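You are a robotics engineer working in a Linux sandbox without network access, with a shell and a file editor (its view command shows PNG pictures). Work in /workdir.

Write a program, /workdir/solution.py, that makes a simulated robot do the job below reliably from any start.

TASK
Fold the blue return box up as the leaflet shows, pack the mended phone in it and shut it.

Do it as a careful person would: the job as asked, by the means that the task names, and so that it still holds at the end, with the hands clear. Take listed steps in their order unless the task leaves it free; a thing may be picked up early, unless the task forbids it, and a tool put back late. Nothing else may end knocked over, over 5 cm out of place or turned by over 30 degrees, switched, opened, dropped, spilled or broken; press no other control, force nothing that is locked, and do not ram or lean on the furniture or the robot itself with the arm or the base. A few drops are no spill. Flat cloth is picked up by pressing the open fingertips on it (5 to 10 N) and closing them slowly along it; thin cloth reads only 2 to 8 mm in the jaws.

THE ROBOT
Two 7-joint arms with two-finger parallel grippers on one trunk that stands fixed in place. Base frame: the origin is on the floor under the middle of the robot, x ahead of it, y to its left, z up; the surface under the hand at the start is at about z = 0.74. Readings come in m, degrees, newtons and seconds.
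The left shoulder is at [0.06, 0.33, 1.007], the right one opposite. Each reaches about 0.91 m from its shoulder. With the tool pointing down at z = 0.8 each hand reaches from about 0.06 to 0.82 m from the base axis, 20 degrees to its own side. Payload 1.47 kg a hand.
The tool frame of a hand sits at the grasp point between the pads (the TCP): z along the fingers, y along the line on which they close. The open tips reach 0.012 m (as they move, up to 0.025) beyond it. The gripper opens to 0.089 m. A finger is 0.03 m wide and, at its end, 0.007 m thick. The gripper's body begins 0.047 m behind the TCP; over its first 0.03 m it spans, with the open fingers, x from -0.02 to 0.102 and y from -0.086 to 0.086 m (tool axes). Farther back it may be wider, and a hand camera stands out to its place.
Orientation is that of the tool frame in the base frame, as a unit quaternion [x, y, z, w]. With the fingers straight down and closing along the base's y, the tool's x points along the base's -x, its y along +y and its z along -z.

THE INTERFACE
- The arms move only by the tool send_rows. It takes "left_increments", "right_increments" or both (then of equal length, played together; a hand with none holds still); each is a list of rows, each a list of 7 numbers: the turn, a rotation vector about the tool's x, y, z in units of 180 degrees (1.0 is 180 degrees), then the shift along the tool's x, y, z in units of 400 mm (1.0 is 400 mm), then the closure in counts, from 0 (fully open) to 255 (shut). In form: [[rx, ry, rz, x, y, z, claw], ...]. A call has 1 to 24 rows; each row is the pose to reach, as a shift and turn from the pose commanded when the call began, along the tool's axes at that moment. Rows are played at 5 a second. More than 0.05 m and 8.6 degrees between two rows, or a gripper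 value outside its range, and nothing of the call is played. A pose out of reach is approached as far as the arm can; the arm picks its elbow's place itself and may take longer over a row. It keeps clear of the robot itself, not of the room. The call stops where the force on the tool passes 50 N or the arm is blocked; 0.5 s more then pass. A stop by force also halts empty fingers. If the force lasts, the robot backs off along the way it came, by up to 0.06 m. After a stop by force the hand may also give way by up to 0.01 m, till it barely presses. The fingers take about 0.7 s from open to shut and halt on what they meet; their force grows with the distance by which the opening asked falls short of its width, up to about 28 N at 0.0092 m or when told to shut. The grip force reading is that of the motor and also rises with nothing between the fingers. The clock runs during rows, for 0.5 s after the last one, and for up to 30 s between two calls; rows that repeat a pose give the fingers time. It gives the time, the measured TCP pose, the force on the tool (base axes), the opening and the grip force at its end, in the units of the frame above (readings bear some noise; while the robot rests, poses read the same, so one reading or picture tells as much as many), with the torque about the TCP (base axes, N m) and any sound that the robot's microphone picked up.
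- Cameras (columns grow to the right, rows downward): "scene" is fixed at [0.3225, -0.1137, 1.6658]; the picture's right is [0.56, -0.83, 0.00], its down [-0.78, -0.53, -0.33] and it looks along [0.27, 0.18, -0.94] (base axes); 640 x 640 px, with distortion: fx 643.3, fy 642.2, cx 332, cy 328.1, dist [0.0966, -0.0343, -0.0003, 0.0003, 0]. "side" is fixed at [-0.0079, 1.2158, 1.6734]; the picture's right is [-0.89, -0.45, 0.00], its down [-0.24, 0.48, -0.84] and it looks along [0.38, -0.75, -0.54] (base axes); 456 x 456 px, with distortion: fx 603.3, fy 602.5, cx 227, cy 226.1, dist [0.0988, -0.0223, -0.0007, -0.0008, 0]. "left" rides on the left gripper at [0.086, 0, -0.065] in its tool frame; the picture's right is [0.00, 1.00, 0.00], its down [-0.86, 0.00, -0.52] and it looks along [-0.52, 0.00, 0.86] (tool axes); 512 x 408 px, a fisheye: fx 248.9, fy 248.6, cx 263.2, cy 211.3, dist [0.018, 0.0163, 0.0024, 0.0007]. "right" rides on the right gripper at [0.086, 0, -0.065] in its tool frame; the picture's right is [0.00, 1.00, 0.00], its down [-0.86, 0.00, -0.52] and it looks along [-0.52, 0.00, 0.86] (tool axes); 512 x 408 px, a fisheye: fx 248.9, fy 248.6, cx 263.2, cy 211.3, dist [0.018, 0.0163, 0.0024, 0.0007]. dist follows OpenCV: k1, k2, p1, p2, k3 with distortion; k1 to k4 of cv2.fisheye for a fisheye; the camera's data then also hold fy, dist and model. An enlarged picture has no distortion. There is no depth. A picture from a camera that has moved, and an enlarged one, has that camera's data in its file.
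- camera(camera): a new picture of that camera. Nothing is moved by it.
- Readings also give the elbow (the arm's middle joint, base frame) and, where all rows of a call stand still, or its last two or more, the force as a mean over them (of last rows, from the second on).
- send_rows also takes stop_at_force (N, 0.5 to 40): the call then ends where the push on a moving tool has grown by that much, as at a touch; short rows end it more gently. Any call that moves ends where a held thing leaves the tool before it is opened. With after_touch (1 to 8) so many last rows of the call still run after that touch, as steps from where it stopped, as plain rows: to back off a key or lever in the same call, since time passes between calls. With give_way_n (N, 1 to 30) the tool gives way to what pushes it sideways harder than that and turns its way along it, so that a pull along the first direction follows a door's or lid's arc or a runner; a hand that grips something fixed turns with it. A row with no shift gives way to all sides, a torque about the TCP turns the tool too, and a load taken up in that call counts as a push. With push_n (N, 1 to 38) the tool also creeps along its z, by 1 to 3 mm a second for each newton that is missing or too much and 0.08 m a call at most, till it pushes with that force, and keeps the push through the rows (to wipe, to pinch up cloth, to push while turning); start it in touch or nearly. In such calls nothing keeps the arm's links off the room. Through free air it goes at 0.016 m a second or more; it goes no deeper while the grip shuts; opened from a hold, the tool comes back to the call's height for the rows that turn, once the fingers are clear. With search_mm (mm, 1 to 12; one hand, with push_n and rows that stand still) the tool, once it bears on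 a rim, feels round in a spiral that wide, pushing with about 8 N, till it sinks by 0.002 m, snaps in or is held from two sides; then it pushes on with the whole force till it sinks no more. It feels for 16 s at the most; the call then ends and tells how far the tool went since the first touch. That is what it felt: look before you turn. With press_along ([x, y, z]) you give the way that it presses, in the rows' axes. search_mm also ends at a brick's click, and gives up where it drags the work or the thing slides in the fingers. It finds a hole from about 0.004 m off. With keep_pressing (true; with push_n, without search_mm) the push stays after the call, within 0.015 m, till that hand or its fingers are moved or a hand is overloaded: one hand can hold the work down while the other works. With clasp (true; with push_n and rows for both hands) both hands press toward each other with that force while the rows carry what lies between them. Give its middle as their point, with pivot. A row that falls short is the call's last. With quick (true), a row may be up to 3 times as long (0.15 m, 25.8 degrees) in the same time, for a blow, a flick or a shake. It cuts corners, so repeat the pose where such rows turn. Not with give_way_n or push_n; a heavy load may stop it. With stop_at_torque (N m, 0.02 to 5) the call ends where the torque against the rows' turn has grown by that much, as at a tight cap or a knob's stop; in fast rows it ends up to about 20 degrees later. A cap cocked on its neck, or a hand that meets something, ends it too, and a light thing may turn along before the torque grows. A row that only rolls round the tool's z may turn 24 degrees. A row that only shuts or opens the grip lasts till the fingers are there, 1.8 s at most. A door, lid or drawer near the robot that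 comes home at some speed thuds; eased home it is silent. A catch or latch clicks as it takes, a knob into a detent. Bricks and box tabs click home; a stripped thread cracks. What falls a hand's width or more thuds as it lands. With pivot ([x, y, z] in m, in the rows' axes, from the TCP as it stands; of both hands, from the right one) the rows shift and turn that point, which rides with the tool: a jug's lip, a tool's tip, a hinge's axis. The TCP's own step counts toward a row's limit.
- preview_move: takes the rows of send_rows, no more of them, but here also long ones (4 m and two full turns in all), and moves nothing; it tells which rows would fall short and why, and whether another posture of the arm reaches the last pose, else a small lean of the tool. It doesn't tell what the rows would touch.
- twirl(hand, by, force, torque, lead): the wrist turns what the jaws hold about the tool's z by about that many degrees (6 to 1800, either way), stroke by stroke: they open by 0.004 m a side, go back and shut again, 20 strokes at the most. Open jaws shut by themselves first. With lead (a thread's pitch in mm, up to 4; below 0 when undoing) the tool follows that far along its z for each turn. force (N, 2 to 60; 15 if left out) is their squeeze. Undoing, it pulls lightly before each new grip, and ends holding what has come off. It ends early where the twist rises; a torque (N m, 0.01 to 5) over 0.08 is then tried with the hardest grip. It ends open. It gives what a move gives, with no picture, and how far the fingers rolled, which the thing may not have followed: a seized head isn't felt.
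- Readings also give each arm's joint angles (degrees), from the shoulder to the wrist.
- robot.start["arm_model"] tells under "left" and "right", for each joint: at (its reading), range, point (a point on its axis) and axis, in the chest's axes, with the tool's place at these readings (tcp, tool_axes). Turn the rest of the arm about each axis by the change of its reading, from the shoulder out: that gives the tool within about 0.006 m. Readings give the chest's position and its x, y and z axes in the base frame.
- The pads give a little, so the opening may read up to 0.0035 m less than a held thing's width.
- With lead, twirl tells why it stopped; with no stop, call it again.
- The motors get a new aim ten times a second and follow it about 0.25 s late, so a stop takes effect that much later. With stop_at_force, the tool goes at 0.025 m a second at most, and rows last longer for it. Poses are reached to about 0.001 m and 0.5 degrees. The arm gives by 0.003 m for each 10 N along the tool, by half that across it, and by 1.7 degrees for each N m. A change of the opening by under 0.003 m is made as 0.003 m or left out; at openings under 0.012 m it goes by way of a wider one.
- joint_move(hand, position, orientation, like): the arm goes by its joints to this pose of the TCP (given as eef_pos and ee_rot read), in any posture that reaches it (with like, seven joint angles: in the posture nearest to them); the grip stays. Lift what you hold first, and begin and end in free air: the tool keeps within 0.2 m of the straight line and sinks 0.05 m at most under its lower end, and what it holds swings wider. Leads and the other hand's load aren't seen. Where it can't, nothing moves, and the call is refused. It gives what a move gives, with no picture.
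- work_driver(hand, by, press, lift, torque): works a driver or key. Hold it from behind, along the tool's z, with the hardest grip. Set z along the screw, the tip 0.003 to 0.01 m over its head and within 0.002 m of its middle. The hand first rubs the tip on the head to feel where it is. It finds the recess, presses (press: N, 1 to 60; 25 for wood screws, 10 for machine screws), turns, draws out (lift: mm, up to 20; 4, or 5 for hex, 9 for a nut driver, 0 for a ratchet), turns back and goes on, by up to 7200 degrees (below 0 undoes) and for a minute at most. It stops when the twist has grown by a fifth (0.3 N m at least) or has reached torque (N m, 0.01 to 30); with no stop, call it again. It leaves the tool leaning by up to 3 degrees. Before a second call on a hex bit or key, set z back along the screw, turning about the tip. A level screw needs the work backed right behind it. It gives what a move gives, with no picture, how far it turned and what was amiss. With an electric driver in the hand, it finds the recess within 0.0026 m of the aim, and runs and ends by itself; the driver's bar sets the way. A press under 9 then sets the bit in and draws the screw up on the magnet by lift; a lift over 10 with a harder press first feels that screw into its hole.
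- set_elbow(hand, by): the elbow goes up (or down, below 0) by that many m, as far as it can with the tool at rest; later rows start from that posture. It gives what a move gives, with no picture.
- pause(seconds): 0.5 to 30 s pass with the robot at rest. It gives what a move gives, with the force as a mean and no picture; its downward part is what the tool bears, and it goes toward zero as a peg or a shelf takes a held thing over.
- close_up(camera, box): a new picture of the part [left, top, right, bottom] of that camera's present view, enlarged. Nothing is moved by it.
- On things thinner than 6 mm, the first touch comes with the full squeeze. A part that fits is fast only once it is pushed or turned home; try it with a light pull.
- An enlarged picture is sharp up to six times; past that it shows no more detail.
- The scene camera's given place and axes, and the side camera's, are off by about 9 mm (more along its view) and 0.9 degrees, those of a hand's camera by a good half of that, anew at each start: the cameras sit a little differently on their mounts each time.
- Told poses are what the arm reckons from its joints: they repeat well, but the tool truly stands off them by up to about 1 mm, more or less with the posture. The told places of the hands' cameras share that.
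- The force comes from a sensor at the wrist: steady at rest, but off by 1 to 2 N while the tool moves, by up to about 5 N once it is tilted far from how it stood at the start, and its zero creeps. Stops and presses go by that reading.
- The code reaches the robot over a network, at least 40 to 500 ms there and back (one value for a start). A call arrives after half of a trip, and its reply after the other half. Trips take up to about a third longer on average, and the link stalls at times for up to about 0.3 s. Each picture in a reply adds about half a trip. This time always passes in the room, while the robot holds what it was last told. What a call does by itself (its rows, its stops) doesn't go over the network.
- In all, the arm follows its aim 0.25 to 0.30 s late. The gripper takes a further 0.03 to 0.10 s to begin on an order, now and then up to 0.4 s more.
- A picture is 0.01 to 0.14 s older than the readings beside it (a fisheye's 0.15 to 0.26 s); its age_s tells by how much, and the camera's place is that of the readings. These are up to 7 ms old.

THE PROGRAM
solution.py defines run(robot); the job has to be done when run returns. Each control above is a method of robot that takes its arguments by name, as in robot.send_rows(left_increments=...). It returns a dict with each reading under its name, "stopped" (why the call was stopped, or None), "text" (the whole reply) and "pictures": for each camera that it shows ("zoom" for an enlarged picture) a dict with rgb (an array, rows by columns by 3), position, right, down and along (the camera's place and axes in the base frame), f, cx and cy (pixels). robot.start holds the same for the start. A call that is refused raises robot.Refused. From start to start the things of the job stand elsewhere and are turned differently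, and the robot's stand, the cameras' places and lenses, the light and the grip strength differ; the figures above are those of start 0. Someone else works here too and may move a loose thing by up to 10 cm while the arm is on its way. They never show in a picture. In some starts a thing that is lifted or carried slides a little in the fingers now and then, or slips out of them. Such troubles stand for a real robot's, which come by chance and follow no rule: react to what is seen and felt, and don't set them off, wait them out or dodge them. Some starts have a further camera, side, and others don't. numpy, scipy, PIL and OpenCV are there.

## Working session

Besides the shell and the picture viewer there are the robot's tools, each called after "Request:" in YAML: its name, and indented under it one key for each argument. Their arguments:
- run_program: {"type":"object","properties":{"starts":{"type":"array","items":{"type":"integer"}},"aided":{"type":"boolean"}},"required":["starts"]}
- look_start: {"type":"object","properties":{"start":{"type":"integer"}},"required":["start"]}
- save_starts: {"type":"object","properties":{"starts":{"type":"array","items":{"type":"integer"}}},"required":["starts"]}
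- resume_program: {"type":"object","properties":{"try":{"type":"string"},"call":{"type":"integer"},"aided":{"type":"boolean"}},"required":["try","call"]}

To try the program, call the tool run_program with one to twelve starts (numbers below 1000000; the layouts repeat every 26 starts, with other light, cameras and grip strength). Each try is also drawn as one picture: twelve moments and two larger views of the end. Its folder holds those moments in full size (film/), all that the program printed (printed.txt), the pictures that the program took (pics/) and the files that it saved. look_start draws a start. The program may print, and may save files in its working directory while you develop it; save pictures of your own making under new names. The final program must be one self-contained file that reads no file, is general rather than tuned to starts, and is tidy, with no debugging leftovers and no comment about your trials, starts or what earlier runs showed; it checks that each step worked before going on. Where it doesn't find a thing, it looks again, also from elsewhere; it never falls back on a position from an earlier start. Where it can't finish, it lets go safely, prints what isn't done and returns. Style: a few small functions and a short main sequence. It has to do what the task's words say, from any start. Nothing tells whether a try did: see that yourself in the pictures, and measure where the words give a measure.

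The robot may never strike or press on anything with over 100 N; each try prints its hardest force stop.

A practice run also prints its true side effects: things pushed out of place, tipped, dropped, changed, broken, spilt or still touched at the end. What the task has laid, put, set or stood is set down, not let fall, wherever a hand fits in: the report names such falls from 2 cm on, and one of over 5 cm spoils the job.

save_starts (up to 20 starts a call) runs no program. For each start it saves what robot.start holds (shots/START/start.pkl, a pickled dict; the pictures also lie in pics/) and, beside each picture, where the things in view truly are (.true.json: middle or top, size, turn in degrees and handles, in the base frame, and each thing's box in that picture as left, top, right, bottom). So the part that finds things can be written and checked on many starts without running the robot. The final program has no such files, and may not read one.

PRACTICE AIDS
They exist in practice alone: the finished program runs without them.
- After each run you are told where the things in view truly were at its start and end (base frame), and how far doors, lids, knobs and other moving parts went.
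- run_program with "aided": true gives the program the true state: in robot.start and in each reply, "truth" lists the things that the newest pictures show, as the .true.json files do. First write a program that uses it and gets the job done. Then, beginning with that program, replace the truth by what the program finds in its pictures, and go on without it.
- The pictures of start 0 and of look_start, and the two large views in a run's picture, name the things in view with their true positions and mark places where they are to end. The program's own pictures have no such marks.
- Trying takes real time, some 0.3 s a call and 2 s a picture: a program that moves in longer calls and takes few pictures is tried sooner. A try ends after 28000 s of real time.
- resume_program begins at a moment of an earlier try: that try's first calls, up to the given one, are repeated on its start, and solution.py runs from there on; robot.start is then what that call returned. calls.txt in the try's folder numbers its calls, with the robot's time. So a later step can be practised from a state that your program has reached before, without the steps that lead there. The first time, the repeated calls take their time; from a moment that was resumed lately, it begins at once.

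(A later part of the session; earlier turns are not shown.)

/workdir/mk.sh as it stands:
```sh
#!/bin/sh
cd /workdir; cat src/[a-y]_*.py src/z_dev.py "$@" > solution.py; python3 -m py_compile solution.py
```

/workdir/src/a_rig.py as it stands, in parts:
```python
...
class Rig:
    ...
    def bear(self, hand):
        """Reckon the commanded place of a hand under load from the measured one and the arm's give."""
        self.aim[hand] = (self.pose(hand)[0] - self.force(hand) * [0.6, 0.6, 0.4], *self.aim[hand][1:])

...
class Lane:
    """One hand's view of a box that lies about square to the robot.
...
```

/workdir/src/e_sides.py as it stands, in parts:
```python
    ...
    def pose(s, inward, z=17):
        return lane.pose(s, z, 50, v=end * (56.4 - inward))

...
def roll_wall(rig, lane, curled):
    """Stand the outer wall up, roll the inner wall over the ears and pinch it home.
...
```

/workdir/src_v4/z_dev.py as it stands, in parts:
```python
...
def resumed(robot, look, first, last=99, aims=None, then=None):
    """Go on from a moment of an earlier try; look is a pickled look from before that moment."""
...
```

```bash
cd /workdir; cat src/b_eyes.py
```

```text
CAMERAS = ['scene', 'left', 'right']
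BLEED = {'scene': 0.12, 'left': 0.45, 'right': 0.45}      # pixels by which the bright table eats into the dark card
MOUNT_LEEWAY = {'scene': [10, 10, 15, 1, 1, 1], 'left': [5, 5, 5, 0.6, 0.6, 0.6], 'right': [5, 5, 5, 0.6, 0.6, 0.6]}
FLAT_LEEWAY = np.r_[50, 50, 0.05, 20, 0.02, 0.02, np.full(len(NAMES) - 1, 0.05)]
LEEWAY = np.r_[20, 20, 0.3, 10, 0.5, 0.3, np.full(len(NAMES) - 1, 2.5)]
SPANS = (16, 11, 7, 4, 3, 2)


def colour_cast(picture):
    """The tinge of a camera and of the light, from the bright part of a picture that shows mostly the pale table."""
    pixels = picture['rgb'].reshape(-1, 3)
    pixels = pixels[pixels.max(1) < 250]
    white = np.median(pixels[pixels.sum(1) > np.percentile(pixels.sum(1), 70)], axis=0)
    return white / white.mean()


class View:
    """One picture, with its colours and its camera's place corrected."""

    def __init__(self, camera, picture, cast, mount):
        self.camera, self.lens = camera, picture
        red, green, blue = cv2.split(cv2.GaussianBlur(np.float32(picture['rgb'] / cast), (0, 0), 0.7))
        self.tint, self.blue = blue - red, (blue - red) / (red + green + blue + 30)
        self.red = (red - np.maximum(green, blue)) / (red + green + blue + 30)
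        self.mount(mount)

    def mount(self, correction):
        axes = np.array([self.lens[axis] for axis in ('right', 'down', 'along')])
        self.eye = 1000 * np.array(self.lens['position']) + correction[:3] @ axes
        self.axes = turn(correction[3:], 1).T @ axes

    def project(self, points):
        x, y, z = np.moveaxis((points - self.eye) @ self.axes.T, -1, 0)
        k, radius = self.lens['dist'], np.hypot(x, y) + 1e-9
        angle = np.minimum(np.arctan2(radius, z), 1.5)
        if self.lens['model'] == 'fisheye':
            bent = angle * np.polyval([*k[::-1], 1], angle ** 2)
            x, y = x * bent / radius, y * bent / radius
        else:
            square = np.minimum(np.tan(angle), 1) ** 2
            x, y, bend = x * square ** 0.5 / radius, y * square ** 0.5 / radius, np.polyval([k[4], k[1], k[0], 1], square)
            x, y = (x * bend + 2 * k[2] * x * y + k[3] * (square + 2 * x * x),
                    y * bend + 2 * k[3] * x * y + k[2] * (square + 2 * y * y))
        return np.stack([self.lens['f'] * x + self.lens['cx'], self.lens['fy'] * y + self.lens['cy']], -1)

    def sees(self, points):
        pixels, size = self.project(points), np.array(self.blue.shape[::-1])
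        lit = self.lens['model'] != 'fisheye' or np.linalg.norm(pixels - size / 2, axis=-1) < 0.52 * size[0]
        return np.all((pixels > 4) & (pixels < size - 5), axis=-1) & lit

    def sample(self, image, pixels):
        return cv2.remap(image, pixels.astype(np.float32), None, cv2.INTER_LINEAR, borderMode=cv2.BORDER_REPLICATE)

    def edges(self, points, normals, scale, span):
        """How far along its normal the blue ends at each point, within about span; nan where it does not."""
        if not len(points):
            return np.zeros(0)
        step, offsets = np.maximum(scale, span / 9), np.arange(-12, 13)
        start = self.project(points)
        pixels = start[:, None] + offsets[:, None] * (self.project(points + normals * step[:, None]) - start)[:, None]
        tint, blue = self.sample(self.tint, pixels), self.sample(self.blue, pixels)
        fall = tint[:, 1:-3] - tint[:, 3:-1]
        ends = (blue[:, :-4] > 0.12) & (blue[:, 4:] < np.minimum(0.5 * blue[:, :-4], blue[:, :-4] - 0.1))
        ends = ends[:, 1:-1] & (fall[:, 1:-1] >= np.maximum(fall[:, :-2], fall[:, 2:])) & (fall[:, 1:-1] > 4)
        best = np.where(ends, np.abs(offsets[3:-3]), 99).argmin(1)
        before, peak, after = (fall[np.arange(len(best)), best + k] for k in range(3))
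        found = (best - 9 + 0.5 * (after - before) / (2 * peak - before - after + 1e-6).clip(1e-6)) * step + BLEED[self.camera] * scale
        return np.where(ends.any(1) & (np.abs(found) < np.maximum(span, 2 * scale)), found, np.nan)


def agreement(views, state, span):
    """How many of the model's border points lie on an edge in these views, and how many there are."""
    axes, origins, _, _ = CARD.fold(state)
    hits = count = 0
    for view in views:
        points, normals, _, scale = CARD.contour(view, axes, origins)
        off = view.edges(points, normals, scale, 2 * span)
        hits, count = hits + np.nansum(np.exp(-(off / np.maximum(span, scale)) ** 2)), count + len(off)
    return hits, count


def equations(views, state, span):
    """The normal equations that draw the model onto the edges, for a change of the state and of the mounts."""
    axes, origins, joints, pivots = CARD.fold(state)
    normal = pull = 0
    for view in views:
        points, normals, owner, scale = CARD.contour(view, axes, origins)
        off = view.edges(points, normals, scale, span)
        points, normals, owner, scale, off = (a[np.isfinite(off)] for a in (points, normals, owner, scale, off))
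        mounts = np.zeros((len(off), len(CAMERAS), 6))
        twist = np.radians(np.cross(normals, points - view.eye))
        mounts[:, CAMERAS.index(view.camera)] = np.c_[-normals @ view.axes.T, twist @ view.axes.T]
        turns = np.radians(np.einsum('nji,ni->nj', np.cross(joints, points[:, None] - pivots), normals)) * CARD.turned_by[owner]
        slope = np.c_[normals, turns, mounts.reshape(len(off), 6 * len(CAMERAS))]
        spread = np.hypot(0.5 * scale, span / 5)
        weight = 0.2 / (spread ** 2 + off ** 2 / 2) / (1 + (off / spread / 3) ** 2)
        normal, pull = normal + slope.T @ (weight[:, None] * slope), pull + slope.T @ (weight * off)
    return normal, pull


def fit(views, state, leeway, spans, mounts=None):
    """Fit the model to the views, looking for edges within each span in turn; given mounts, these are corrected too."""
    guess, size = np.r_[state, np.zeros(6 * len(CAMERAS))], len(state)
    leeway = np.r_[leeway, np.concatenate([MOUNT_LEEWAY[camera] if mounts else np.full(6, 1e-4) for camera in CAMERAS])]
    values = guess.copy()
    for span in spans:
        normal, pull = equations(views, values[:size], span)
        values += np.linalg.solve(normal + np.diag(leeway ** -2), pull + (guess - values) / leeway ** 2)
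        if mounts:
            mounts.update(zip(CAMERAS, values[size:].reshape(-1, 6)))
            for view in views:
                view.mount(mounts[view.camera])
    return values[:size]


def search(views, state):
    """The few places on the table where the model, folded as it is, covers most blue."""
    cell, corner = 6, np.array([0, -560, TABLE])
    grid = np.stack([*np.mgrid[:190, :190] * cell, np.zeros((190, 190))], -1) + corner
    shape = CARD.place(np.r_[np.zeros(6), state[6:]], CARD.inside)
    levels = np.rint(shape[:, 2] / 24)
    maps = {level: np.mean([(view.sample(view.blue, view.project(grid + 24 * level * UP)) > 0.12) * view.sees(grid + 24 * level * UP)
                            for view in views], axis=0, dtype=np.float32) for level in np.unique(levels)}
    found = []
    for yaw in range(-180, 180, 6):
        cells, cover = np.rint(shape @ turn(UP, yaw)[:2].T / cell).astype(int) + 50, 0
        for level, blue in maps.items():
            stamp = np.zeros((101, 101), np.float32)
            np.add.at(stamp, tuple(cells[levels == level].T), 1)
            cover = cover + cv2.filter2D(blue, -1, stamp, borderType=cv2.BORDER_CONSTANT)
        found.append((cover.max(), *grid.reshape(-1, 3)[cover.argmax()], yaw))
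    peaks = [this for k, this in enumerate(found) if this >= max(found[k - 1], found[(k + 1) % len(found)])]
    return [np.r_[place[1:], 0, 0, state[6:]] for place in sorted(peaks, reverse=True)[:4]]


def merit(views, state):
    hits, count = agreement(views, state, 1.5)
    return hits - 0.3 * count


def share(views, state, span=1.5):
    hits, count = agreement(views, state, span)
    return hits / (count + 20)


def follow(views, state, changes):
    """The model fitted to the views, with each expected change tried as done, part done and not done."""
    goal, leeway = state.copy(), LEEWAY.copy()
    groups = [[STATE.index(name) for name in change] for change in changes]
    for group, change in zip(groups, changes):
        goal[group], leeway[group] = list(change.values()), 12
    best = fit(views, goal, leeway, SPANS)
    for group in groups:
        trials = [(merit(views, best) + 5, best)]
        for k in (0, 0.35, 0.7, 1.2):
            start = np.r_[best[:4], np.where(leeway > 10, best, goal)[4:]]
            start[group] = (state + k * (goal - state))[group]
            trial = fit(views, start, leeway, SPANS)
            trials.append((merit(views, trial), trial))
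        best = max(trials, key=lambda trial: trial[0])[1]
    return best


def red_slabs(view):
    """The red patches on the table in this view: how far each is from the phone's size, its middle and its heading."""
    cell, corner = 1.5, np.array([100, -520, TABLE + 10])
    grid = np.stack([*np.mgrid[:560, :620] * cell, np.zeros((560, 620))], -1) + corner
    red = ((view.sample(view.red, view.project(grid)) > 0.14) & view.sees(grid)).astype(np.uint8)
    red = cv2.morphologyEx(red, cv2.MORPH_CLOSE, np.ones((7, 7)))
    for outline in cv2.findContours(red, cv2.RETR_EXTERNAL, cv2.CHAIN_APPROX_SIMPLE)[0]:
        corners = cv2.boxPoints(cv2.minAreaRect(outline))[:, ::-1] * cell + corner[:2]
        short, long = sorted((corners[1] - corners[0], corners[2] - corners[1]), key=np.linalg.norm)
        misfit = abs(np.linalg.norm(long) - 119) + 2 * abs(np.linalg.norm(short) - 51)
        yield misfit, np.r_[corners.mean(0), TABLE], np.degrees(np.arctan2(long[1], long[0]))


class Eyes:
    """Keeps track of the box and the phone with the scene camera and the two hand cameras."""

    def __init__(self, rig):
        self.rig, self.state, self.changes = rig, np.zeros(len(STATE)), []
        self.mounts = {camera: np.zeros(6) for camera in CAMERAS}
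        self.casts = {camera: colour_cast(rig.robot.start['pictures'][camera]) for camera in CAMERAS}
        self.lay = self.seen = None

    def look(self, cameras=CAMERAS):
        self.rig.note(self.rig.robot.pause(seconds=0.5))
        return [View(camera, self.rig.robot.camera(camera=camera)['pictures'][camera], self.casts[camera], self.mounts[camera])
                for camera in cameras]

    def look_from(self, hand, point, heading):
        self.rig.go(hand, *self.rig.swing(hand, point, heading, 0))
        return self.look([hand])

    def find_blank(self, views):
        return max((fit(views, place, FLAT_LEEWAY, SPANS) for place in search(views, self.state)), key=lambda state: merit(views, state))

    def calibrate(self):
        """Find the flat blank, and from several views of it how the cameras really sit."""
        park(self.rig, 12)
        first = self.look(['scene'])
        for _ in range(3):
            self.mounts, views = {camera: np.zeros(6) for camera in CAMERAS}, []
            x, y, _ = CARD.place(self.find_blank(self.look(['scene'])), [MIDDLE[:2]])[0]
            for hand, side in SIDE.items():
                for ahead, out, height, heading in ((-130, 130, 170, 90), (25, 150, 110, 45), (15, 0, 200, 0), (-110, -10, 130, -80)):
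                    views += self.look_from(hand, [np.clip(x, 400, 700) + ahead, y / 3 + out * side, TABLE + height], heading * side)
                withdraw(self.rig)
                park(self.rig, 12)
            views += self.look(['scene'])
            self.state = fit(views, self.find_blank(views[-1:]), FLAT_LEEWAY, (60, 50, 40, 30, 22, *SPANS, 2), self.mounts)
            if min(share([view], self.state) for view in views) > 0.35:
                first[0].mount(self.mounts['scene'])
                self.lay = CARD.place(self.find_blank(first), [MIDDLE[:2]])[0]
                return
        raise Trouble('the blank was not found')

    def expect(self, *changes):
        """Note what the last moves should have done to the box, for the next look to test."""
        self.changes += changes

    def track(self, views):
        """The state that fits these views best: near the last one, or else anywhere on the table."""
        state = follow(views, self.state, self.changes)
        if share(views, state) < 0.55:
            expected = {name: value for change in self.changes for name, value in change.items()}
            folded = np.array([expected.get(name, value) for name, value in zip(STATE, self.state)])
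            places = [fit(views, place, LEEWAY, SPANS) for place in search(views, folded) if abs(wrap(place[3] - folded[3])) < 120]
            place = max([state] + places, key=lambda place: merit(views, place))
            hinges = [change for change in self.changes if 'x' not in change]
            state = max(state, follow(views, np.r_[place[:4], self.state[4:]], hinges), key=lambda state: merit(views, state))
        return state

    def box(self):
        """The box as it is now; where it is not made out, hands that are free look at it from close by."""
        if self.seen and self.seen[0] is self.rig.read:
            return self.seen[1]
        views = self.look()
        state = self.track(views)
        if share(views, state) < 0.3 and not at_work(self.rig):
            views = self.look(['scene'])
            for hand, side in SIDE.items():
                views += self.look_from(hand, np.r_[self.state[:2], TABLE] + [0, 130 * side, 260], 0)
            withdraw(self.rig)
            state = self.track(views)
        if share(views, state) < 0.3:
            raise Trouble('the box was lost from sight')
        for name in ['x', 'y', 'yaw', *(name for change in self.changes for name in change)]:
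            self.state[STATE.index(name)] = state[STATE.index(name)]
        self.changes, self.seen = [], (self.rig.read, Box(state[0], state[1], wrap(state[3]), state))
        return self.seen[1]

    def phone(self):
        """The phone's middle on the table and the heading of its long side."""
        views = self.look()
        for lookout in (np.r_[self.state[:2], TABLE] + [20, -40, 240], [400, -250, TABLE + 240], [620, -200, TABLE + 240], None):
            misfit, *found = min((slab for view in views for slab in red_slabs(view)), key=lambda slab: slab[0], default=[99])
            if misfit < 40:
                return found
            if lookout is not None:
                withdraw(self.rig)
                views = self.look_from('right', lookout, 0)
        raise Trouble('the phone was not found')
```

```bash
cd /workdir; cat src/f_pack.py; ls runs | tail -30; ls runs/098_start1015 runs/098_start1015/pics | head -150
```

```text
def take_lid(rig, lane, height):
    """Pinch the lid from above as it leans, this far up from its hinge."""
    def pose(s, d, width):
        return lane.tilted(lane.crosswise(s, 49.8 + d, 20, width, -56.4), -lane.box.angles['lid'])

    rig.go(lane.hand, *rig.swing(lane.hand, lane.pose(110, 240, v=-100)[0], lane.skew - 90 * SIDE[lane.hand], 62))
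    rig.go(lane.hand, pose(60, 180, 62), pose(35, height, 62), step=25)
    log(rig, 'astride', lane, K)
    rig.go(lane.hand, pose(35, height, 0), gape=10)
    log(rig, f'lid held {rig.width(lane.hand):.1f}', lane, K)


def fold_wing(rig, eyes, hand):
    """Sweep the lid's wing on this hand's side in well past square, while the other hand holds the lid."""
    box = eyes.box()
    lane = Lane(box, hand)

    def pose(s, inward, d=64):
        return lane.tilted(lane.pose(87 + s, 49.8 + d, 45, v=inward - 56.4), -box.angles['lid'])

    park(rig, -30 if hand == 'right' else -7, box.centre[0])
    take_lid(rig, Lane(box, OTHER[hand]), 100)
    rig.go(hand, *rig.swing(hand, lane.pose(200, 190, v=-100)[0], lane.skew, 0))
    rig.go(hand, pose(75, -35, 80), pose(26, -32), step=25)
    path = ((26, -5), (24, 10), (17, 24), (6, 33), (-8, 35), (-18, 35), (-25, 34))
    rig.go(hand, *[pose(*p) for p in path], step=10)
    log(rig, 'wing', lane, K)
    rig.note(rig.robot.pause(seconds=10))
    rig.go(hand, *[pose(*p) for p in path[:2:-1]], pose(30, 33), pose(70, 33, 85), step=12)
    log(rig, 'off', lane, K)
    eyes.expect({part(hand, 'lid wing'): 86}, {'lid': -21})


def bend_flap(rig, eyes):
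    """Lay the lid back by its flap, which bends the flap forward."""
    box = eyes.box()
    lane, tilt = Lane(box, 'left'), -box.angles['lid']
    park(rig, -7, box.centre[0])
    hold_side(rig, Lane(box, 'right', 25))
    take_lid(rig, lane, 122)
    upright = lane.tilted(rig.aim['left'], -tilt)

    def pose(lid, flap):
        return lane.tilted(lane.tilted(upright, -flap, (-56.4, 159.4)), lid)

    rig.go('left', *[pose(tilt + (68 - tilt) * k, 105 * k) for k in np.linspace(0, 1, 16)[1:]], step=12)
    log(rig, 'flap', lane, K)
    rig.note(rig.robot.pause(seconds=6))
    rig.go('left', pose(60, 88), pose(52, 72), pose(43, 55), step=12)
    eyes.expect({'lid': -37, 'tuck flap': 53})


def turn_by_side(rig, eyes, goal):
    box = eyes.box()
    park(rig, -22, box.centre[0])
    hold_side(rig, Lane(box, 'right', 25, box.yaw - 90))
    swivel(rig, eyes, box, goal)


def is_packed(phone, box):
    x, y, _ = box.local(phone[0])
    along, across = abs(cos(phone[1] - box.yaw)), abs(sin(phone[1] - box.yaw))
    return abs(x) + 59 * along + 25 * across < 87 and abs(y) + 59 * across + 25 * along < 50


def pack_phone(rig, eyes):
    park(rig, 1, eyes.box().centre[0])
    take_phone(rig, eyes)
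    box = eyes.box()
    set_phone(rig, [(box.at((0, y, 0)), box.yaw, z) for y, z in ((-150, 17), (-120, 70), (2, 70))], 3)


def lift_lid(rig, box):
    """Bring the lid up past upright while the other hand pinches the front wall."""
    left, right = Lane(box, 'left'), Lane(box, 'right', -35)
    rig.move({'right': [right.pose(57, 100, 0, 40), right.pose(57, 20, 0, 40)],
              'left': [left.pose(220, 170, 45), left.pose(175, 95, 55)]}, step=25)
    rig.go('right', right.pose(56.4, 20, 0, 0), right.pose(56.4, 17, 0, 0), gape=10)
    log(rig, 'front pinched', right, K)
    rig.go('left', *[behind(left, 60, 90, a, np.interp(a, [40, 90], [55, 40]), 49.6) for a in np.linspace(32, 118, 10)], step=15)
    log(rig, 'lid', left, K)
    rig.note(rig.robot.pause(seconds=4))
    rig.go('left', behind(left, 60, 90, 90, 40, 49.6), left.pose(110, 120, 40), left.pose(90, 36, 40), step=20)
    rig.go('right', right.pose(56.4, 20, 0, 30))
    rig.go('right', right.pose(56.4, 75, 0, 30), right.pose(120, 200, 0, 50))
    log(rig, 'lid up', left, K)


def tuck_pose(lane, lid, flap, radius=27, width=36):
    """The pose with the outer fingertip this far down the flap and the inner one on the lid; the lid's angle is over level."""
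    slope = lid - flap
    s = 109.6 * cos(lid) + radius * cos(slope) - 1.5 * sin(slope)
    z = 109.6 * sin(lid) + radius * sin(slope) + 1.5 * cos(slope)
    depth = 1.5 + s * sin(lid) - z * cos(lid)
    lean = max(np.degrees(np.arcsin(min(depth / width, 1))) - lid, 0) if lid < 60 else 0
    return lane.pose(s - 59, z + 49.8, lean, width, 1)


def press_lid(rig, lane, s):
    """Press the lid home with one fingertip and let its fold set."""
    rig.go('right', lane.pose(s, 68, 0, 50, -1), *[lane.pose(s, 46, 0, 50, -1)] * 3, step=4)
    log(rig, 'press', lane, K, -1)
    rig.note(rig.robot.pause(seconds=15))
    rig.go('right', lane.pose(s, 70, 0, 50, -1), step=5)
    log(rig, 'shut', lane, K, -1)


def tuck_flap(rig, box):
    """Lower the lid with its flap curled in behind the front wall, and press it shut."""
    left, right = Lane(box, 'left'), Lane(box, 'right', -35)
    rig.go('left', left.pose(63, 36, 40), step=10)
    rig.go('right', right.pose(20, 230, 0, 36), tuck_pose(right, 88, 30), step=25)
    way = ((80, 55), (70, 77), (62, 92), (55, 103), (48, 112), (42, 119), (36, 123), (30, 126), (25, 126), (21, 123),
           (17, 116, 24), (13, 106, 17), (10, 98, 11))
    rig.go('right', *[tuck_pose(right, *stage) for stage in way], step=7)
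    log(rig, 'tucked', right, K, 1)
    s, z = right.where(rig, -1)
    rig.go('right', right.pose(s, z - 2, 0, 50, -1), gape=4, swing=5)
    press_lid(rig, right, s + 3)


def shut_box(rig, eyes):
    box = eyes.box()
    park(rig, 2, box.centre[0])
    if box.angles['lid'] < 25:
        lift_lid(rig, box)
        eyes.expect({'lid': 4}, {'tuck flap': 45})
        tuck_flap(rig, eyes.box())
    elif box.angles['lid'] > 70:
        rig.go('right', Lane(box, 'right', -35).pose(25, 110, 0, 50, -1))
        press_lid(rig, Lane(box, 'right', -35), 25)
    else:
        raise Trouble('the flap missed the box')
    eyes.expect({'lid': 91, 'tuck flap': 88})
088_start41
089_start41
090_start41
091_start41
092_start36
093_start36
094_start36
095_start36
096_start42
096_start43
096_start45
096_start46
096_start47
096_start49
096_start50
096_start51
097_start41
098_start1015
098_start1016
098_start1017
098_start1018
098_start1019
098_start1020
098_start1023
098_start1029
098_start1032
098_start1036
099_start1015
099_start1019
099_start1036
runs/098_start1015:
calls.txt
film
film.png
pics
printed.txt
solution.py

runs/098_start1015/pics:
000_left.json
000_left.png
000_right.json
000_right.png
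000_scene.json
000_scene.png
000_side.json
000_side.png
005_scene.json
005_scene.png
007_scene.json
007_scene.png
010_left.json
010_left.png
014_left.json
014_left.png
018_left.json
018_left.png
021_left.json
021_left.png
032_right.json
032_right.png
035_right.json
035_right.png
039_right.json
039_right.png
043_right.json
043_right.png
051_scene.json
051_scene.png
053_scene.json
053_scene.png
054_left.json
054_left.png
055_right.json
055_right.png
059_scene.json
059_scene.png
060_left.json
060_left.png
061_right.json
061_right.png
064_scene.json
064_scene.png
065_left.json
065_left.png
066_right.json
066_right.png
081_scene.json
081_scene.png
082_left.json
082_left.png
083_right.json
083_right.png
085_scene.json
085_scene.png
086_left.json
086_left.png
087_right.json
087_right.png
091_scene.json
091_scene.png
092_left.json
092_left.png
093_right.json
093_right.png
096_scene.json
096_scene.png
097_left.json
097_left.png
098_right.json
098_right.png
107_scene.json
107_scene.png
108_left.json
108_left.png
109_right.json
109_right.png
112_scene.json
112_scene.png
113_left.json
113_left.png
114_right.json
114_right.png
123_scene.json
123_scene.png
124_left.json
124_left.png
125_right.json
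125_right.png
128_scene.json
128_scene.png
129_left.json
129_left.png
130_right.json
130_right.png
138_scene.json
138_scene.png
139_left.json
139_left.png
140_right.json
140_right.png
147_scene.json
147_scene.png
148_left.json
148_left.png
149_right.json
149_right.png
164_scene.json
164_scene.png
165_left.json
165_left.png
166_right.json
166_right.png
178_scene.json
178_scene.png
179_left.json
179_left.png
180_right.json
180_right.png
196_scene.json
196_scene.png
197_left.json
197_left.png
198_right.json
198_right.png
207_scene.json
207_scene.png
208_left.json
208_left.png
209_right.json
209_right.png
215_scene.json
215_scene.png
216_left.json
216_left.png
217_right.json
217_right.png
234_scene.json
234_scene.png
235_left.json
```

```bash
cd /workdir; sed -n 225,520p runs/098_start1015/calls.txt | cut -c1-140 | grep -v camera | awk '{printf "%s | ", $0} NR%3==0 {print ""}' | cut -c1-400; cat runs/099_start1015/log.txt | sed -n 1,200p | cut -c1-220 | grep -n "==\|LOOK"
```

```text
225 320.5 s joint_move | 226 322.1 s joint_move | 227 325.1 s send_rows | 
228 328.6 s send_rows | 229 336.7 s send_rows | 230 338.1 s send_rows | 
231 339.9 s send_rows | 232 341.1 s pause | 236 344.8 s send_rows | 
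237 348.9 s send_rows | 238 354.5 s pause | 239 358.0 s send_rows | 
240 360.6 s send_rows | 241 364.3 s send_rows | 242 369.9 s pause | 
243 373.4 s send_rows | 244 374.6 s pause | 248 379.3 s send_rows | 
249 380.9 s send_rows | 250 382.0 s send_rows | 251 384.5 s send_rows | 
252 387.5 s send_rows | 253 388.7 s pause | 257 391.4 s joint_move | 
258 392.7 s joint_move | 259 395.8 s send_rows | 260 399.2 s send_rows | 
261 407.3 s send_rows | 262 408.8 s send_rows | 263 410.4 s send_rows | 
264 411.6 s pause | 268 415.2 s send_rows | 269 418.9 s send_rows | 
270 424.5 s pause | 271 428.0 s send_rows | 272 429.1 s pause | 
276 432.4 s send_rows | 277 433.5 s send_rows | 278 435.2 s send_rows | 
279 437.1 s send_rows | 280 438.3 s send_rows | 281 439.7 s send_rows | 
282 441.0 s send_rows | 283 445.1 s send_rows | 284 447.5 s send_rows | 
285 448.7 s pause | 289 451.2 s send_rows | 290 454.9 s send_rows | 
291 457.5 s send_rows | 292 460.6 s send_rows | 293 465.8 s send_rows | 
294 467.8 s send_rows | 295 469.3 s send_rows | 296 471.9 s send_rows | 
297 473.6 s send_rows | 298 476.1 s send_rows | 299 477.4 s send_rows | 
300 479.8 s send_rows | 301 480.9 s send_rows | 302 484.6 s send_rows | 
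303 486.2 s send_rows | 304 487.5 s send_rows | 305 489.8 s send_rows | 
306 492.8 s send_rows | 307 493.9 s pause | 311 495.9 s joint_move | 
312 497.2 s joint_move | 313 500.3 s send_rows | 314 502.0 s send_rows | 
315 504.2 s send_rows | 316 505.7 s send_rows | 317 506.9 s pause | 
321 510.5 s send_rows | 322 514.6 s send_rows | 323 520.2 s pause | 
324 523.7 s send_rows | 325 526.3 s send_rows | 326 530.0 s send_rows | 
327 535.6 s pause | 328 539.1 s send_rows | 329 540.2 s pause | 
333 543.7 s send_rows | 334 544.8 s send_rows | 335 546.2 s send_rows | 
336 548.1 s send_rows | 337 549.6 s send_rows | 338 550.8 s send_rows | 
339 552.1 s send_rows | 340 556.2 s send_rows | 341 558.6 s send_rows | 
342 559.8 s pause | 346 562.2 s send_rows | 347 565.9 s send_rows | 
348 568.6 s send_rows | 349 571.6 s send_rows | 350 576.3 s send_rows | 
351 578.5 s send_rows | 352 580.5 s send_rows | 353 583.3 s send_rows | 
354 584.6 s send_rows | 355 587.7 s send_rows | 356 589.1 s send_rows | 
357 591.6 s send_rows | 358 592.4 s send_rows | 359 595.7 s send_rows | 
360 597.5 s send_rows | 361 601.4 s send_rows | 362 603.1 s send_rows | 
363 604.7 s send_rows | 364 607.0 s send_rows | 365 608.1 s pause | 
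369 610.1 s joint_move | 370 611.0 s joint_move | 371 613.3 s send_rows | 
372 615.0 s send_rows | 373 617.2 s send_rows | 374 619.5 s send_rows | 
375 620.6 s pause | 379 623.9 s send_rows | 380 628.2 s send_rows | 
381 630.8 s send_rows | 382 633.9 s send_rows | 383 638.4 s send_rows | 
384 640.6 s send_rows | 385 642.8 s send_rows | 386 643.6 s send_rows | 
387 646.1 s send_rows | 388 648.4 s send_rows | 389 651.8 s send_rows | 
390 653.1 s send_rows | 391 655.5 s send_rows | 392 656.4 s send_rows | 
393 657.7 s send_rows | 394 660.8 s send_rows | 395 662.4 s send_rows | 
396 663.9 s send_rows | 397 666.7 s send_rows | 398 667.9 s pause | 
402 670.1 s joint_move | 403 671.8 s joint_move | 404 674.0 s send_rows | 
405 675.7 s send_rows | 406 678.6 s send_rows | 407 680.0 s send_rows | 
408 681.2 s pause | 412 685.7 s send_rows | 413 689.2 s send_rows | 
414 691.9 s send_rows | 415 694.9 s send_rows | 416 699.2 s send_rows | 
417 701.5 s send_rows | 418 702.3 s send_rows | 419 703.8 s send_rows | 
420 704.6 s send_rows | 421 707.0 s send_rows | 422 707.8 s send_rows | 
423 709.3 s send_rows | 424 711.6 s send_rows | 425 713.0 s send_rows | 
426 715.5 s send_rows | 427 716.5 s send_rows | 428 717.9 s send_rows | 
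429 721.0 s send_rows | 430 722.6 s send_rows | 431 724.1 s send_rows | 
432 726.1 s send_rows | 433 727.3 s pause | 437 729.5 s joint_move | 
438 730.4 s joint_move | 439 733.5 s send_rows | 440 735.1 s send_rows | 
441 738.0 s send_rows | 442 739.5 s send_rows | 443 740.6 s pause | 
447 743.8 s send_rows | 448 747.3 s send_rows | 449 750.0 s send_rows | 
450 753.0 s send_rows | 451 757.8 s send_rows | 452 759.6 s send_rows | 
453 760.5 s send_rows | 454 761.9 s send_rows | 455 762.8 s send_rows | 
456 765.1 s send_rows | 457 765.9 s send_rows | 458 767.6 s send_rows | 
459 769.6 s send_rows | 460 770.9 s send_rows | 461 773.4 s send_rows | 
462 774.2 s send_rows | 463 775.5 s send_rows | 464 779.4 s send_rows | 
465 781.0 s send_rows | 466 782.5 s send_rows | 467 784.7 s send_rows | 
468 785.8 s pause | 
1:59s == CALIB11 [575,25,-54]  | err (0.6,0.8,0.1)  lay [611.   51.3]
14:112s == moving the phone out of the way (2) 
15:114s LOOK18 0.80 [575,25,-54]  | err (1.4,0.9,0.0) 
16:117s LOOK19 0.79 [575,25,-54]  | err (1.5,0.9,0.1) 
17:122s LOOK20 0.67 [574,25,-54]  | err (0.5,0.7,0.1) 
19:135s LOOK21 0.65 [510,24,-52]  | err (-0.1,0.8,-0.3) 
20:138s LOOK22 0.66 [510,24,-52]  | err (-0.1,0.6,-0.2) 
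22:153s LOOK23 0.65 [501,0,-18]  | err (-0.1,0.3,0.2) 
23:157s LOOK24 0.66 [501,-0,-18]  | err (-0.1,-0.0,0.2) 
25:169s LOOK25 0.62 [516,2,-5]  | err (0.7,0.8,0.1) 
26:177s LOOK26 0.79 [516,2,-5]  | err (1.2,0.9,0.1) 
27:177s == sliding the blank into place (1) 
34:203s LOOK27 0.61 [517,2,-5] tilt=11 bw=11 | err (0.7,-0.2,0.3) 
37:220s LOOK28 0.55 [514,8,-5] fw=75 bw=14 | err (0.4,0.1,0.3) 
43:254s LOOK29 0.78 [512,11,-5] tilt=15 fw=90 bw=15 lfe=-27 rfe=-28 | err (0.8,0.6,0.0) 
44:254s == raising the front wall (1) 
46:267s LOOK30 0.67 [511,11,-5] fw=89 bw=14 lfe=-28 rfe=-27 | err (0.4,1.1,0.0) 
49:278s LOOK31 0.46 [511,12,-5] fw=87 bw=80 l=10 lfe=-27 rfe=-25 | err (0.1,1.7,0.0) 
55:317s LOOK32 0.73 [510,9,-5] fw=89 bw=77 l=-21 lfe=-28 rfe=-28 | err (1.1,1.9,0.1) 
56:317s == raising the back wall (1) 
58:339s LOOK33 0.64 [530,67,90] fw=90 bw=73 l=-23 lfe=-26 rfe=-28 | err (1.5,0.8,-0.1) 
59:339s == turning the box (1) 
62:356s LOOK34 0.66 [530,69,90] fw=90 bw=90 l=-22 lfe=-26 rfe=-26 | err (0.8,2.3,-0.2) 
67:390s LOOK35 0.71 [531,68,90] fw=86 bw=90 l=-22 lfe=79 lbe=82 rfe=-26 | err (0.8,1.2,-0.2) lfe=79/84
73:408s LOOK36 0.71 [531,70,90] fw=87 bw=91 l=-22 lfe=79 lbe=82 low=9 lwt=9 liw=21 rfe=-26 | err (1.3,1.5,0.0) lfe=79/84
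86:454s LOOK37 0.60 [531,69,90] fw=88 bw=90 l=-21 lfe=90 lbe=90 low=88 lwt=91 liw=90 rfe=-28 | err (2.1,2.0,-0.1) lwt=91/82 liw=90/97
87:454s == locking a side wall (1) 
89:466s LOOK38 0.62 [530,71,90] fw=89 bw=90 l=-22 lfe=90 lbe=90 low=90 lwt=91 liw=90 rfe=-26 | err (1.5,0.2,-0.1) lwt=91/82 liw=90/99
94:500s LOOK39 0.65 [531,71,90] fw=89 bw=90 l=-22 lfe=90 lbe=90 low=89 lwt=90 liw=90 rfe=81 rbe=82 | err (0.8,0.4,-0.1) lwt=90/82 liw=90/99
101:520s LOOK40 0.68 [531,72,90] fw=89 bw=90 l=-22 lfe=90 lbe=90 low=89 lwt=91 liw=90 rfe=81 rbe=82 row=10 rwt=12 riw=17 | err (0.7,0.5,-0.0) lwt=91/82 liw=90/98 rwt=12/21 riw=17/8
113:559s LOOK41 0.60 [531,73,90] fw=89 bw=90 l=-21 lfe=90 lbe=90 low=89 lwt=91 liw=90 rfe=90 rbe=90 row=89 rwt=89 riw=90 | err (2.3,0.9,0.2) lwt=91/82 liw=90/97 rwt=89/81 riw=90/98
114:559s == locking a side wall (1) 
119:604s LOOK42 0.63 [533,73,90] fw=90 bw=91 l=-23 lfe=90 lbe=90 low=89 lwt=91 liw=90 rfe=90 rbe=90 row=89 rwt=89 riw=90 rlw=87 | err (2.0,0.6,0.2) lwt=91/82 liw=90/97 rwt=89/81 riw=90/98
120:604s == folding a wing of the lid (1) 
125:650s LOOK43 0.63 [534,74,91] fw=90 bw=92 l=-25 lfe=90 lbe=90 low=89 lwt=91 liw=90 llw=91 rfe=90 rbe=90 row=88 rwt=89 riw=90 rlw=87 | err (2.0,0.7,-0.2) lwt=91/82 liw=90/97 rwt=89/81 riw=90/98
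126:650s == folding a wing of the lid (1) 
131:696s LOOK44 0.65 [534,76,91] fw=90 bw=93 l=-44 tf=53 lfe=90 lbe=90 low=89 lwt=91 liw=90 llw=88 rfe=90 rbe=90 row=88 rwt=89 riw=90 rlw=87 | err (2.5,0.6,-0.0) l=-44/-38 lwt=91/82 liw=90/97 rwt=89/81 riw=90/98
132:696s == bending the flap (1) 
134:719s LOOK45 0.67 [530,4,0] fw=89 bw=92 l=-41 tf=55 lfe=90 lbe=90 low=91 lwt=91 liw=90 llw=90 rfe=90 rbe=90 row=90 rwt=89 riw=90 rlw=87 | err (0.5,0.8,0.3) lwt=91/82 liw=90/97 rwt=89/81 riw=90/98
135:719s == turning the box back (1) 
137:723s LOOK47 0.66 [529,4,0] fw=89 bw=92 l=-41 tf=55 lfe=90 lbe=90 low=91 lwt=91 liw=90 llw=90 rfe=90 rbe=90 row=90 rwt=89 riw=90 rlw=87 | err (0.5,0.8,0.3) lwt=91/82 liw=90/97 rwt=89/81 riw=90/98
142:743s LOOK51 0.67 [529,3,0] fw=89 bw=92 l=-41 tf=55 lfe=90 lbe=90 low=91 lwt=91 liw=90 llw=88 rfe=90 rbe=90 row=90 rwt=89 riw=90 rlw=87 | err (0.3,0.4,0.2) lwt=91/82 liw=90/97 rwt=89/81 riw=90/98
145:762s LOOK53 0.66 [530,4,0] fw=89 bw=92 l=-40 tf=54 lfe=90 lbe=90 low=91 lwt=91 liw=90 llw=90 rfe=90 rbe=90 row=90 rwt=89 riw=90 rlw=87 | err (0.6,1.5,0.3) lwt=91/82 liw=90/97 rwt=89/81 riw=90/98
146:762s == packing the phone (1) 
150:786s LOOK54 0.69 [531,5,-0] fw=90 bw=90 l=5 tf=46 lfe=90 lbe=90 low=89 lwt=91 liw=90 llw=89 rfe=90 rbe=90 row=89 rwt=89 riw=90 rlw=86 | err (1.2,1.4,-0.3) lwt=91/82 liw=90/97 rwt=89/81 riw=90/98
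157:832s LOOK55 0.75 [531,9,-1] fw=91 bw=91 l=107 tf=96 lfe=90 lbe=90 low=90 lwt=91 liw=90 llw=91 rfe=90 rbe=90 row=90 rwt=89 riw=90 rlw=87 | err (1.0,0.7,-0.0) l=107/91 tf=96/88 lwt=91/82 liw=90/96 rwt=89/81 riw=90/98
158:832s == shutting the box (1) 
```

```bash
cd /workdir; cat dev/mont.py; cat dev/x1.py; python3 - <<'E'
from PIL import Image
d='runs/098_start1015/pics/'
ims=[]
for n in (343,366,376,399):
    row=[Image.open(f'{d}{n:03d}_scene.png').crop((100,120,500,520)).resize((500,500)),Image.open(f'{d}{n+1:03d}_left.png').resize((627,500)),Image.open(f'{d}{n+2:03d}_right.png').resize((627,500))]
    ims.append(row)
W=Image.new('RGB',(1754,2000))
for i,r in enumerate(ims):
    x=0
    for im in r: W.paste(im,(x,i*500)); x+=im.width
W.resize((1403,1600)).save('dev/v.png')
E
```

```text
import sys,glob,cv2,numpy as np
# mont.py rundir pattern cols size
d=sorted(glob.glob(f'/workdir/runs/{sys.argv[1]}*'))[-1]; pat=sys.argv[2] if len(sys.argv)>2 else '*zoom'
cols=int(sys.argv[3]) if len(sys.argv)>3 else 2; sz=int(sys.argv[4]) if len(sys.argv)>4 else 500
F=sorted(glob.glob(f'{d}/pics/{pat}.png'))
if len(sys.argv)>5: F=eval('F['+sys.argv[5]+']')
I=[]
for f in F:
    i=cv2.imread(f); s=sz/max(i.shape[:2]); i=cv2.resize(i,None,fx=s,fy=s,interpolation=cv2.INTER_AREA); o=np.zeros((sz,sz,3),np.uint8); o[:i.shape[0],:i.shape[1]]=(255*(i/255.)**0.7).astype(np.uint8)[:sz,:sz]
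    cv2.putText(o,f.split('/')[-1][:-4],(4,16),0,0.5,(0,0,255),1); I.append(o)
while len(I)%cols: I.append(np.zeros_like(I[0]))
cv2.imwrite('/workdir/dev/v.png',np.vstack([np.hstack(I[i:i+cols]) for i in range(0,len(I),cols)]))

def run(robot):
    def then(rig, eyes):
        eyes.box(); withdraw(rig)
        real, n = Eyes.track, [0]
        def bad(self, views):
            n[0] += 1
            return real(self, views) + (np.r_[60, 60, 0, 30, np.zeros(len(STATE) - 4)] if n[0] == 1 else 0)
        Eyes.track = bad
        b = eyes.box(); print('got', n, brief(b.state), errs(b.state))
    resumed(robot, '/workdir/runs/088_start41/look053.pkl', 99, aims={'left': 0, 'right': 50}, then=then)Traceback (most recent call last):
  File "<stdin>", line 5, in <module>
    fp = builtins.open(filename, "rb")
FileNotFoundError: [Errno 2] No such file or directory: 'runs/098_start1015/pics/343_scene.png'
```

View /workdir/dev/v.png

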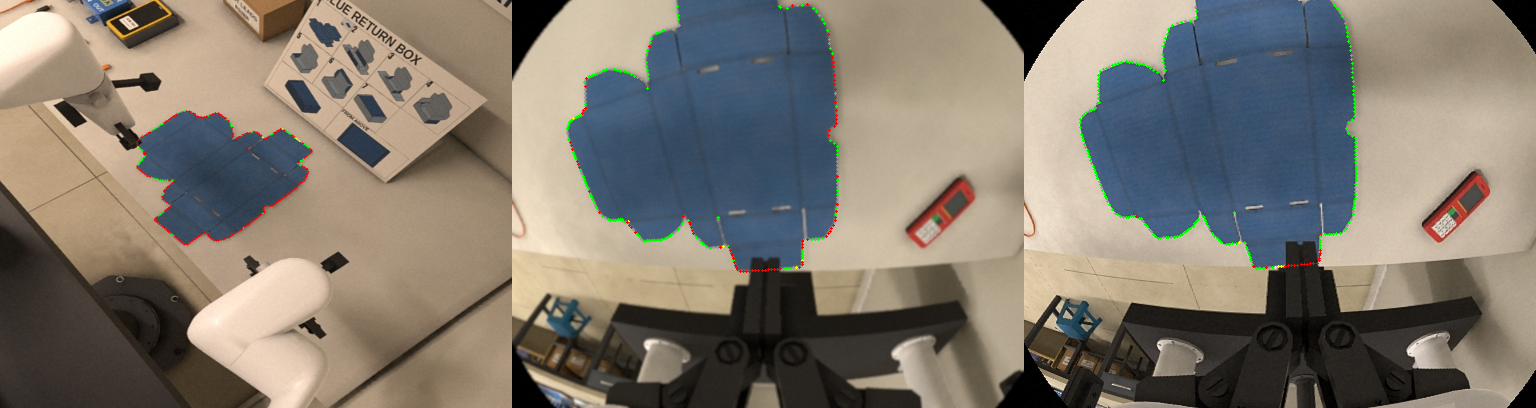

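```bash
cd /workdir; ls runs/098_start1015/pics/*scene.png | xargs -n1 basename | tr '\n' ' '; echo; sed -n 340,348p runs/098_start1015/calls.txt; ls runs/098_start1015/film; cat runs/098_start1015/printed.txt
```

```text
000_scene.png 005_scene.png 007_scene.png 051_scene.png 053_scene.png 059_scene.png 064_scene.png 081_scene.png 085_scene.png 091_scene.png 096_scene.png 107_scene.png 112_scene.png 123_scene.png 128_scene.png 138_scene.png 147_scene.png 164_scene.png 178_scene.png 196_scene.png 207_scene.png 215_scene.png 234_scene.png 249_scene.png 261_scene.png 274_scene.png 283_scene.png 295_scene.png 303_scene.png 316_scene.png 339_scene.png 349_scene.png 362_scene.png 375_scene.png 399_scene.png 409_scene.png 433_scene.png 443_scene.png 469_scene.png 479_scene.png 505_scene.png 
340 556.2 s send_rows
341 558.6 s send_rows
342 559.8 s pause
343 559.9 s camera
344 560.1 s camera
345 560.3 s camera
346 562.2 s send_rows
347 565.9 s send_rows
348 568.6 s send_rows
00_0s.png
01_60s.png
02_93s.png
03_149s.png
04_247s.png
05_319s.png
06_410s.png
07_474s.png
08_592s.png
09_718s.png
10_741s.png
11_786s.png
Not done: locking a side wall (it did not hold) and all that comes after it
```

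```bash
cd /workdir; cat > dev/tri.py <<'E'
import sys
from PIL import Image
d=f'/workdir/runs/{sys.argv[1]}/pics/'
ns=[int(a) for a in sys.argv[2:]]
W=Image.new('RGB',(1432,408*len(ns)))
for i,n in enumerate(ns):
    W.paste(Image.open(f'{d}{n:03d}_scene.png').crop((110,110,450,450)).resize((408,408)),(0,i*408))
    W.paste(Image.open(f'{d}{n+1:03d}_left.png'),(408,i*408)); W.paste(Image.open(f'{d}{n+2:03d}_right.png'),(920,i*408))
W=W.point(lambda v:int(255*(v/255)**0.75))
W.save('/workdir/dev/v.png')
E
python3 dev/tri.py 098_start1015 375 399 409
```

```text
(no output)
```

View /workdir/dev/v.png

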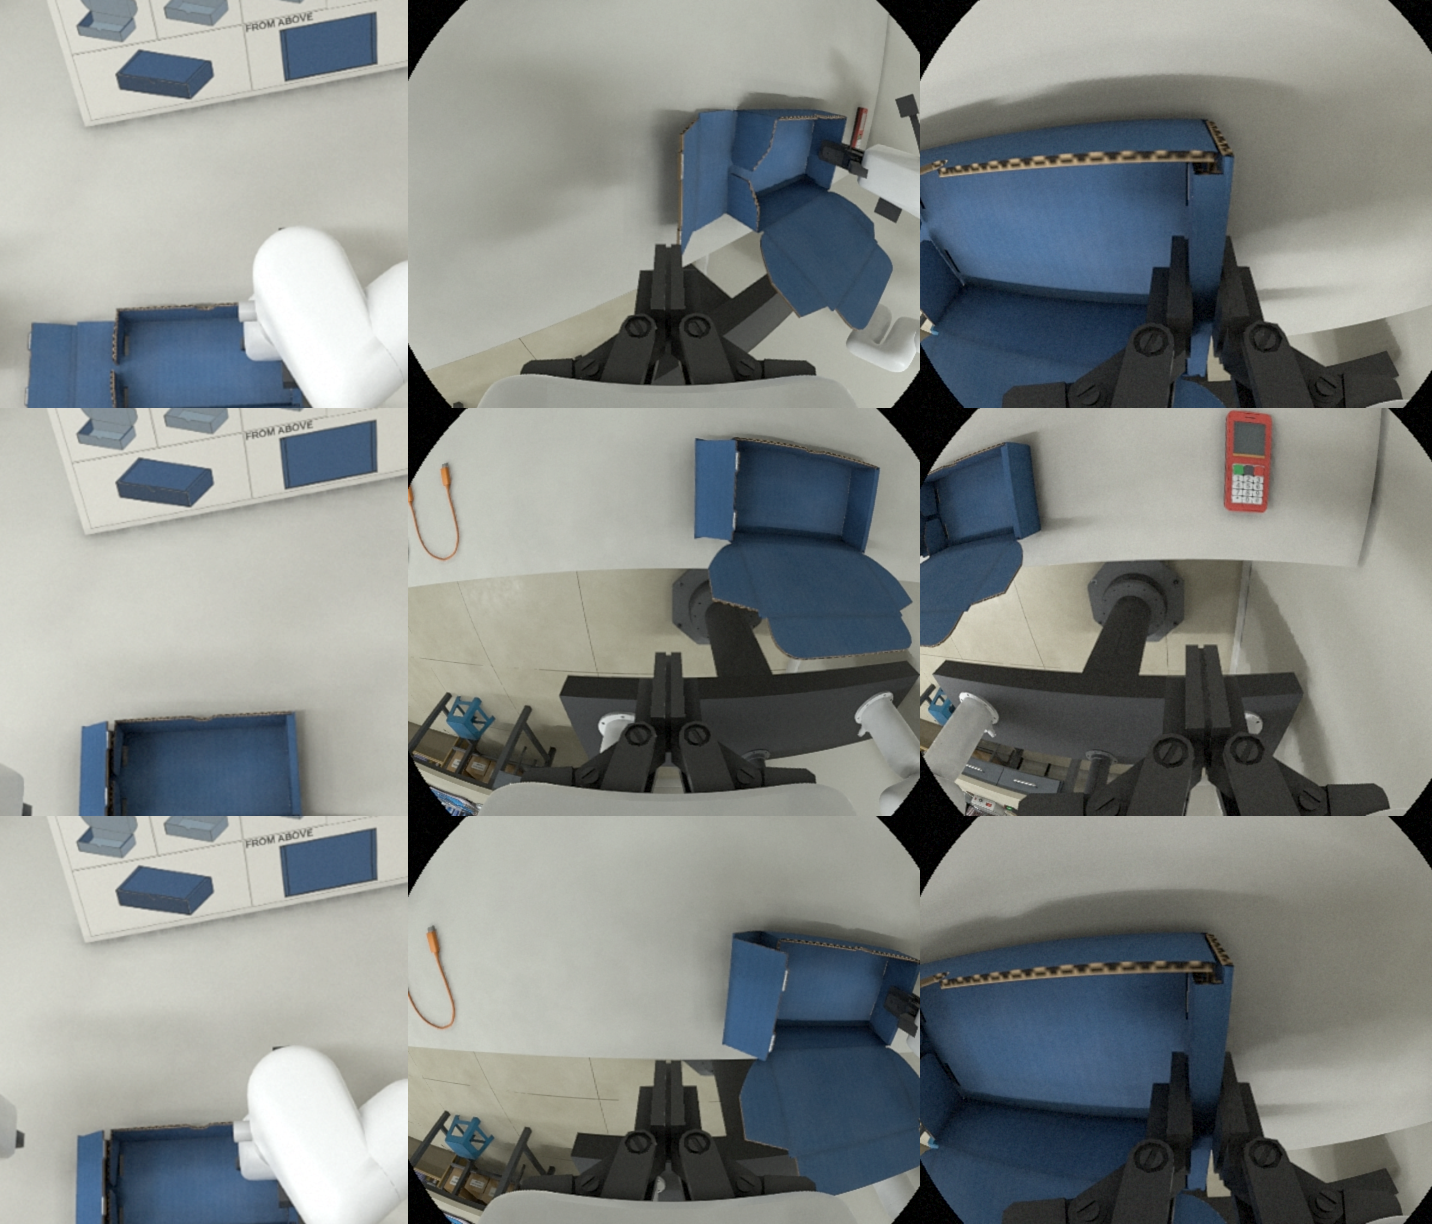

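```bash
cd /workdir; sed -n 100,114p runs/099_start1015/log.txt | cut -c1-230; cat > dev/x1.py <<'E'

def run(robot):
    def then(rig, eyes):
        rig.aim['right'] = (*rig.pose('right'), 0); rig.bear('right')
        box = eyes.box()
        lane = Lane(box, 'left', -12)
        roll_wall(rig, lane, False)
    resumed(robot, '/workdir/runs/099_start1015/look040.pkl', 99, aims={'left': 0, 'right': 0}, then=then)
E
./mk.sh dev/x1.py
```

```text
516s lifted s=130.4 z=70.8 w=45 F=(1.6,0.2,0.0) [531,69,90] fw=88 bw=90 l=-21 lfe=90 lbe=90 low=90 lwt=82 liw=98 rfe=85 rbe=84 row=32 rwt=48 riw=22
520s LOOK40 0.68 [531,72,90] fw=89 bw=90 l=-22 lfe=90 lbe=90 low=89 lwt=91 liw=90 rfe=81 rbe=82 row=10 rwt=12 riw=17 | err (0.7,0.5,-0.0) lwt=91/82 liw=90/98 rwt=12/21 riw=17/8
526s rising s=97.4 z=62.1 w=0 F=(1.1,-0.3,2.3) [530,70,90] fw=88 bw=90 l=-21 lfe=90 lbe=90 low=90 lwt=82 liw=98 rfe=89 rbe=89 row=82 rwt=36 riw=14
528s peak s=88.4 z=52.5 w=0 F=(7.2,-6.0,18.0) [530,70,90] fw=88 bw=90 l=-21 lfe=90 lbe=90 low=90 lwt=82 liw=98 rfe=90 rbe=90 row=91 rwt=78 riw=10
532s corner s=84.8 z=49.0 w=0 F=(5.3,-3.0,19.7) [530,70,90] fw=88 bw=90 l=-21 lfe=90 lbe=90 low=90 lwt=82 liw=98 rfe=90 rbe=90 row=91 rwt=99 riw=10
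536s astride s=63.4 z=40.0 w=57 F=(0.2,0.2,2.2) [529,71,90] fw=88 bw=90 l=-21 lfe=90 lbe=90 low=90 lwt=82 liw=98 rfe=90 rbe=90 row=90 rwt=94 riw=16
538s half s=59.7 z=23.8 w=44 F=(-0.8,-0.9,2.9) [530,71,90] fw=88 bw=90 l=-21 lfe=90 lbe=90 low=90 lwt=82 liw=98 rfe=90 rbe=90 row=90 rwt=99 riw=30
539s rolled s=68.6 z=9.2 w=35 F=(-1.3,-0.1,2.0) [530,71,90] fw=88 bw=90 l=-21 lfe=90 lbe=90 low=90 lwt=82 liw=98 rfe=90 rbe=90 row=90 rwt=99 riw=52
542s closing s=95.9 z=10.4 w=9 F=(-0.3,-0.3,-0.8) [529,73,90] fw=88 bw=90 l=-21 lfe=90 lbe=90 low=90 lwt=82 liw=98 rfe=90 rbe=90 row=90 rwt=70 riw=110
  STOP stopped in row 1 (left hand): the held thing left the tool
  HEARD 'click, click'
544s closed s=95.6 z=10.2 w=9 F=(-0.4,0.0,-0.8) [529,72,90] fw=88 bw=90 l=-21 lfe=90 lbe=90 low=90 lwt=82 liw=98 rfe=90 rbe=90 row=90 rwt=81 riw=100
548s free s=95.2 z=69.6 w=36 F=(0.3,-0.2,-0.5) [529,72,90] fw=89 bw=90 l=-21 lfe=90 lbe=90 low=90 lwt=82 liw=98 rfe=90 rbe=90 row=90 rwt=81 riw=98
559s LOOK41 0.60 [531,73,90] fw=89 bw=90 l=-21 lfe=90 lbe=90 low=89 lwt=91 liw=90 rfe=90 rbe=90 row=89 rwt=89 riw=90 | err (2.3,0.9,0.2) lwt=91/82 liw=90/97 rwt=89/81 riw=90/98
559s == locking a side wall (1) 
```

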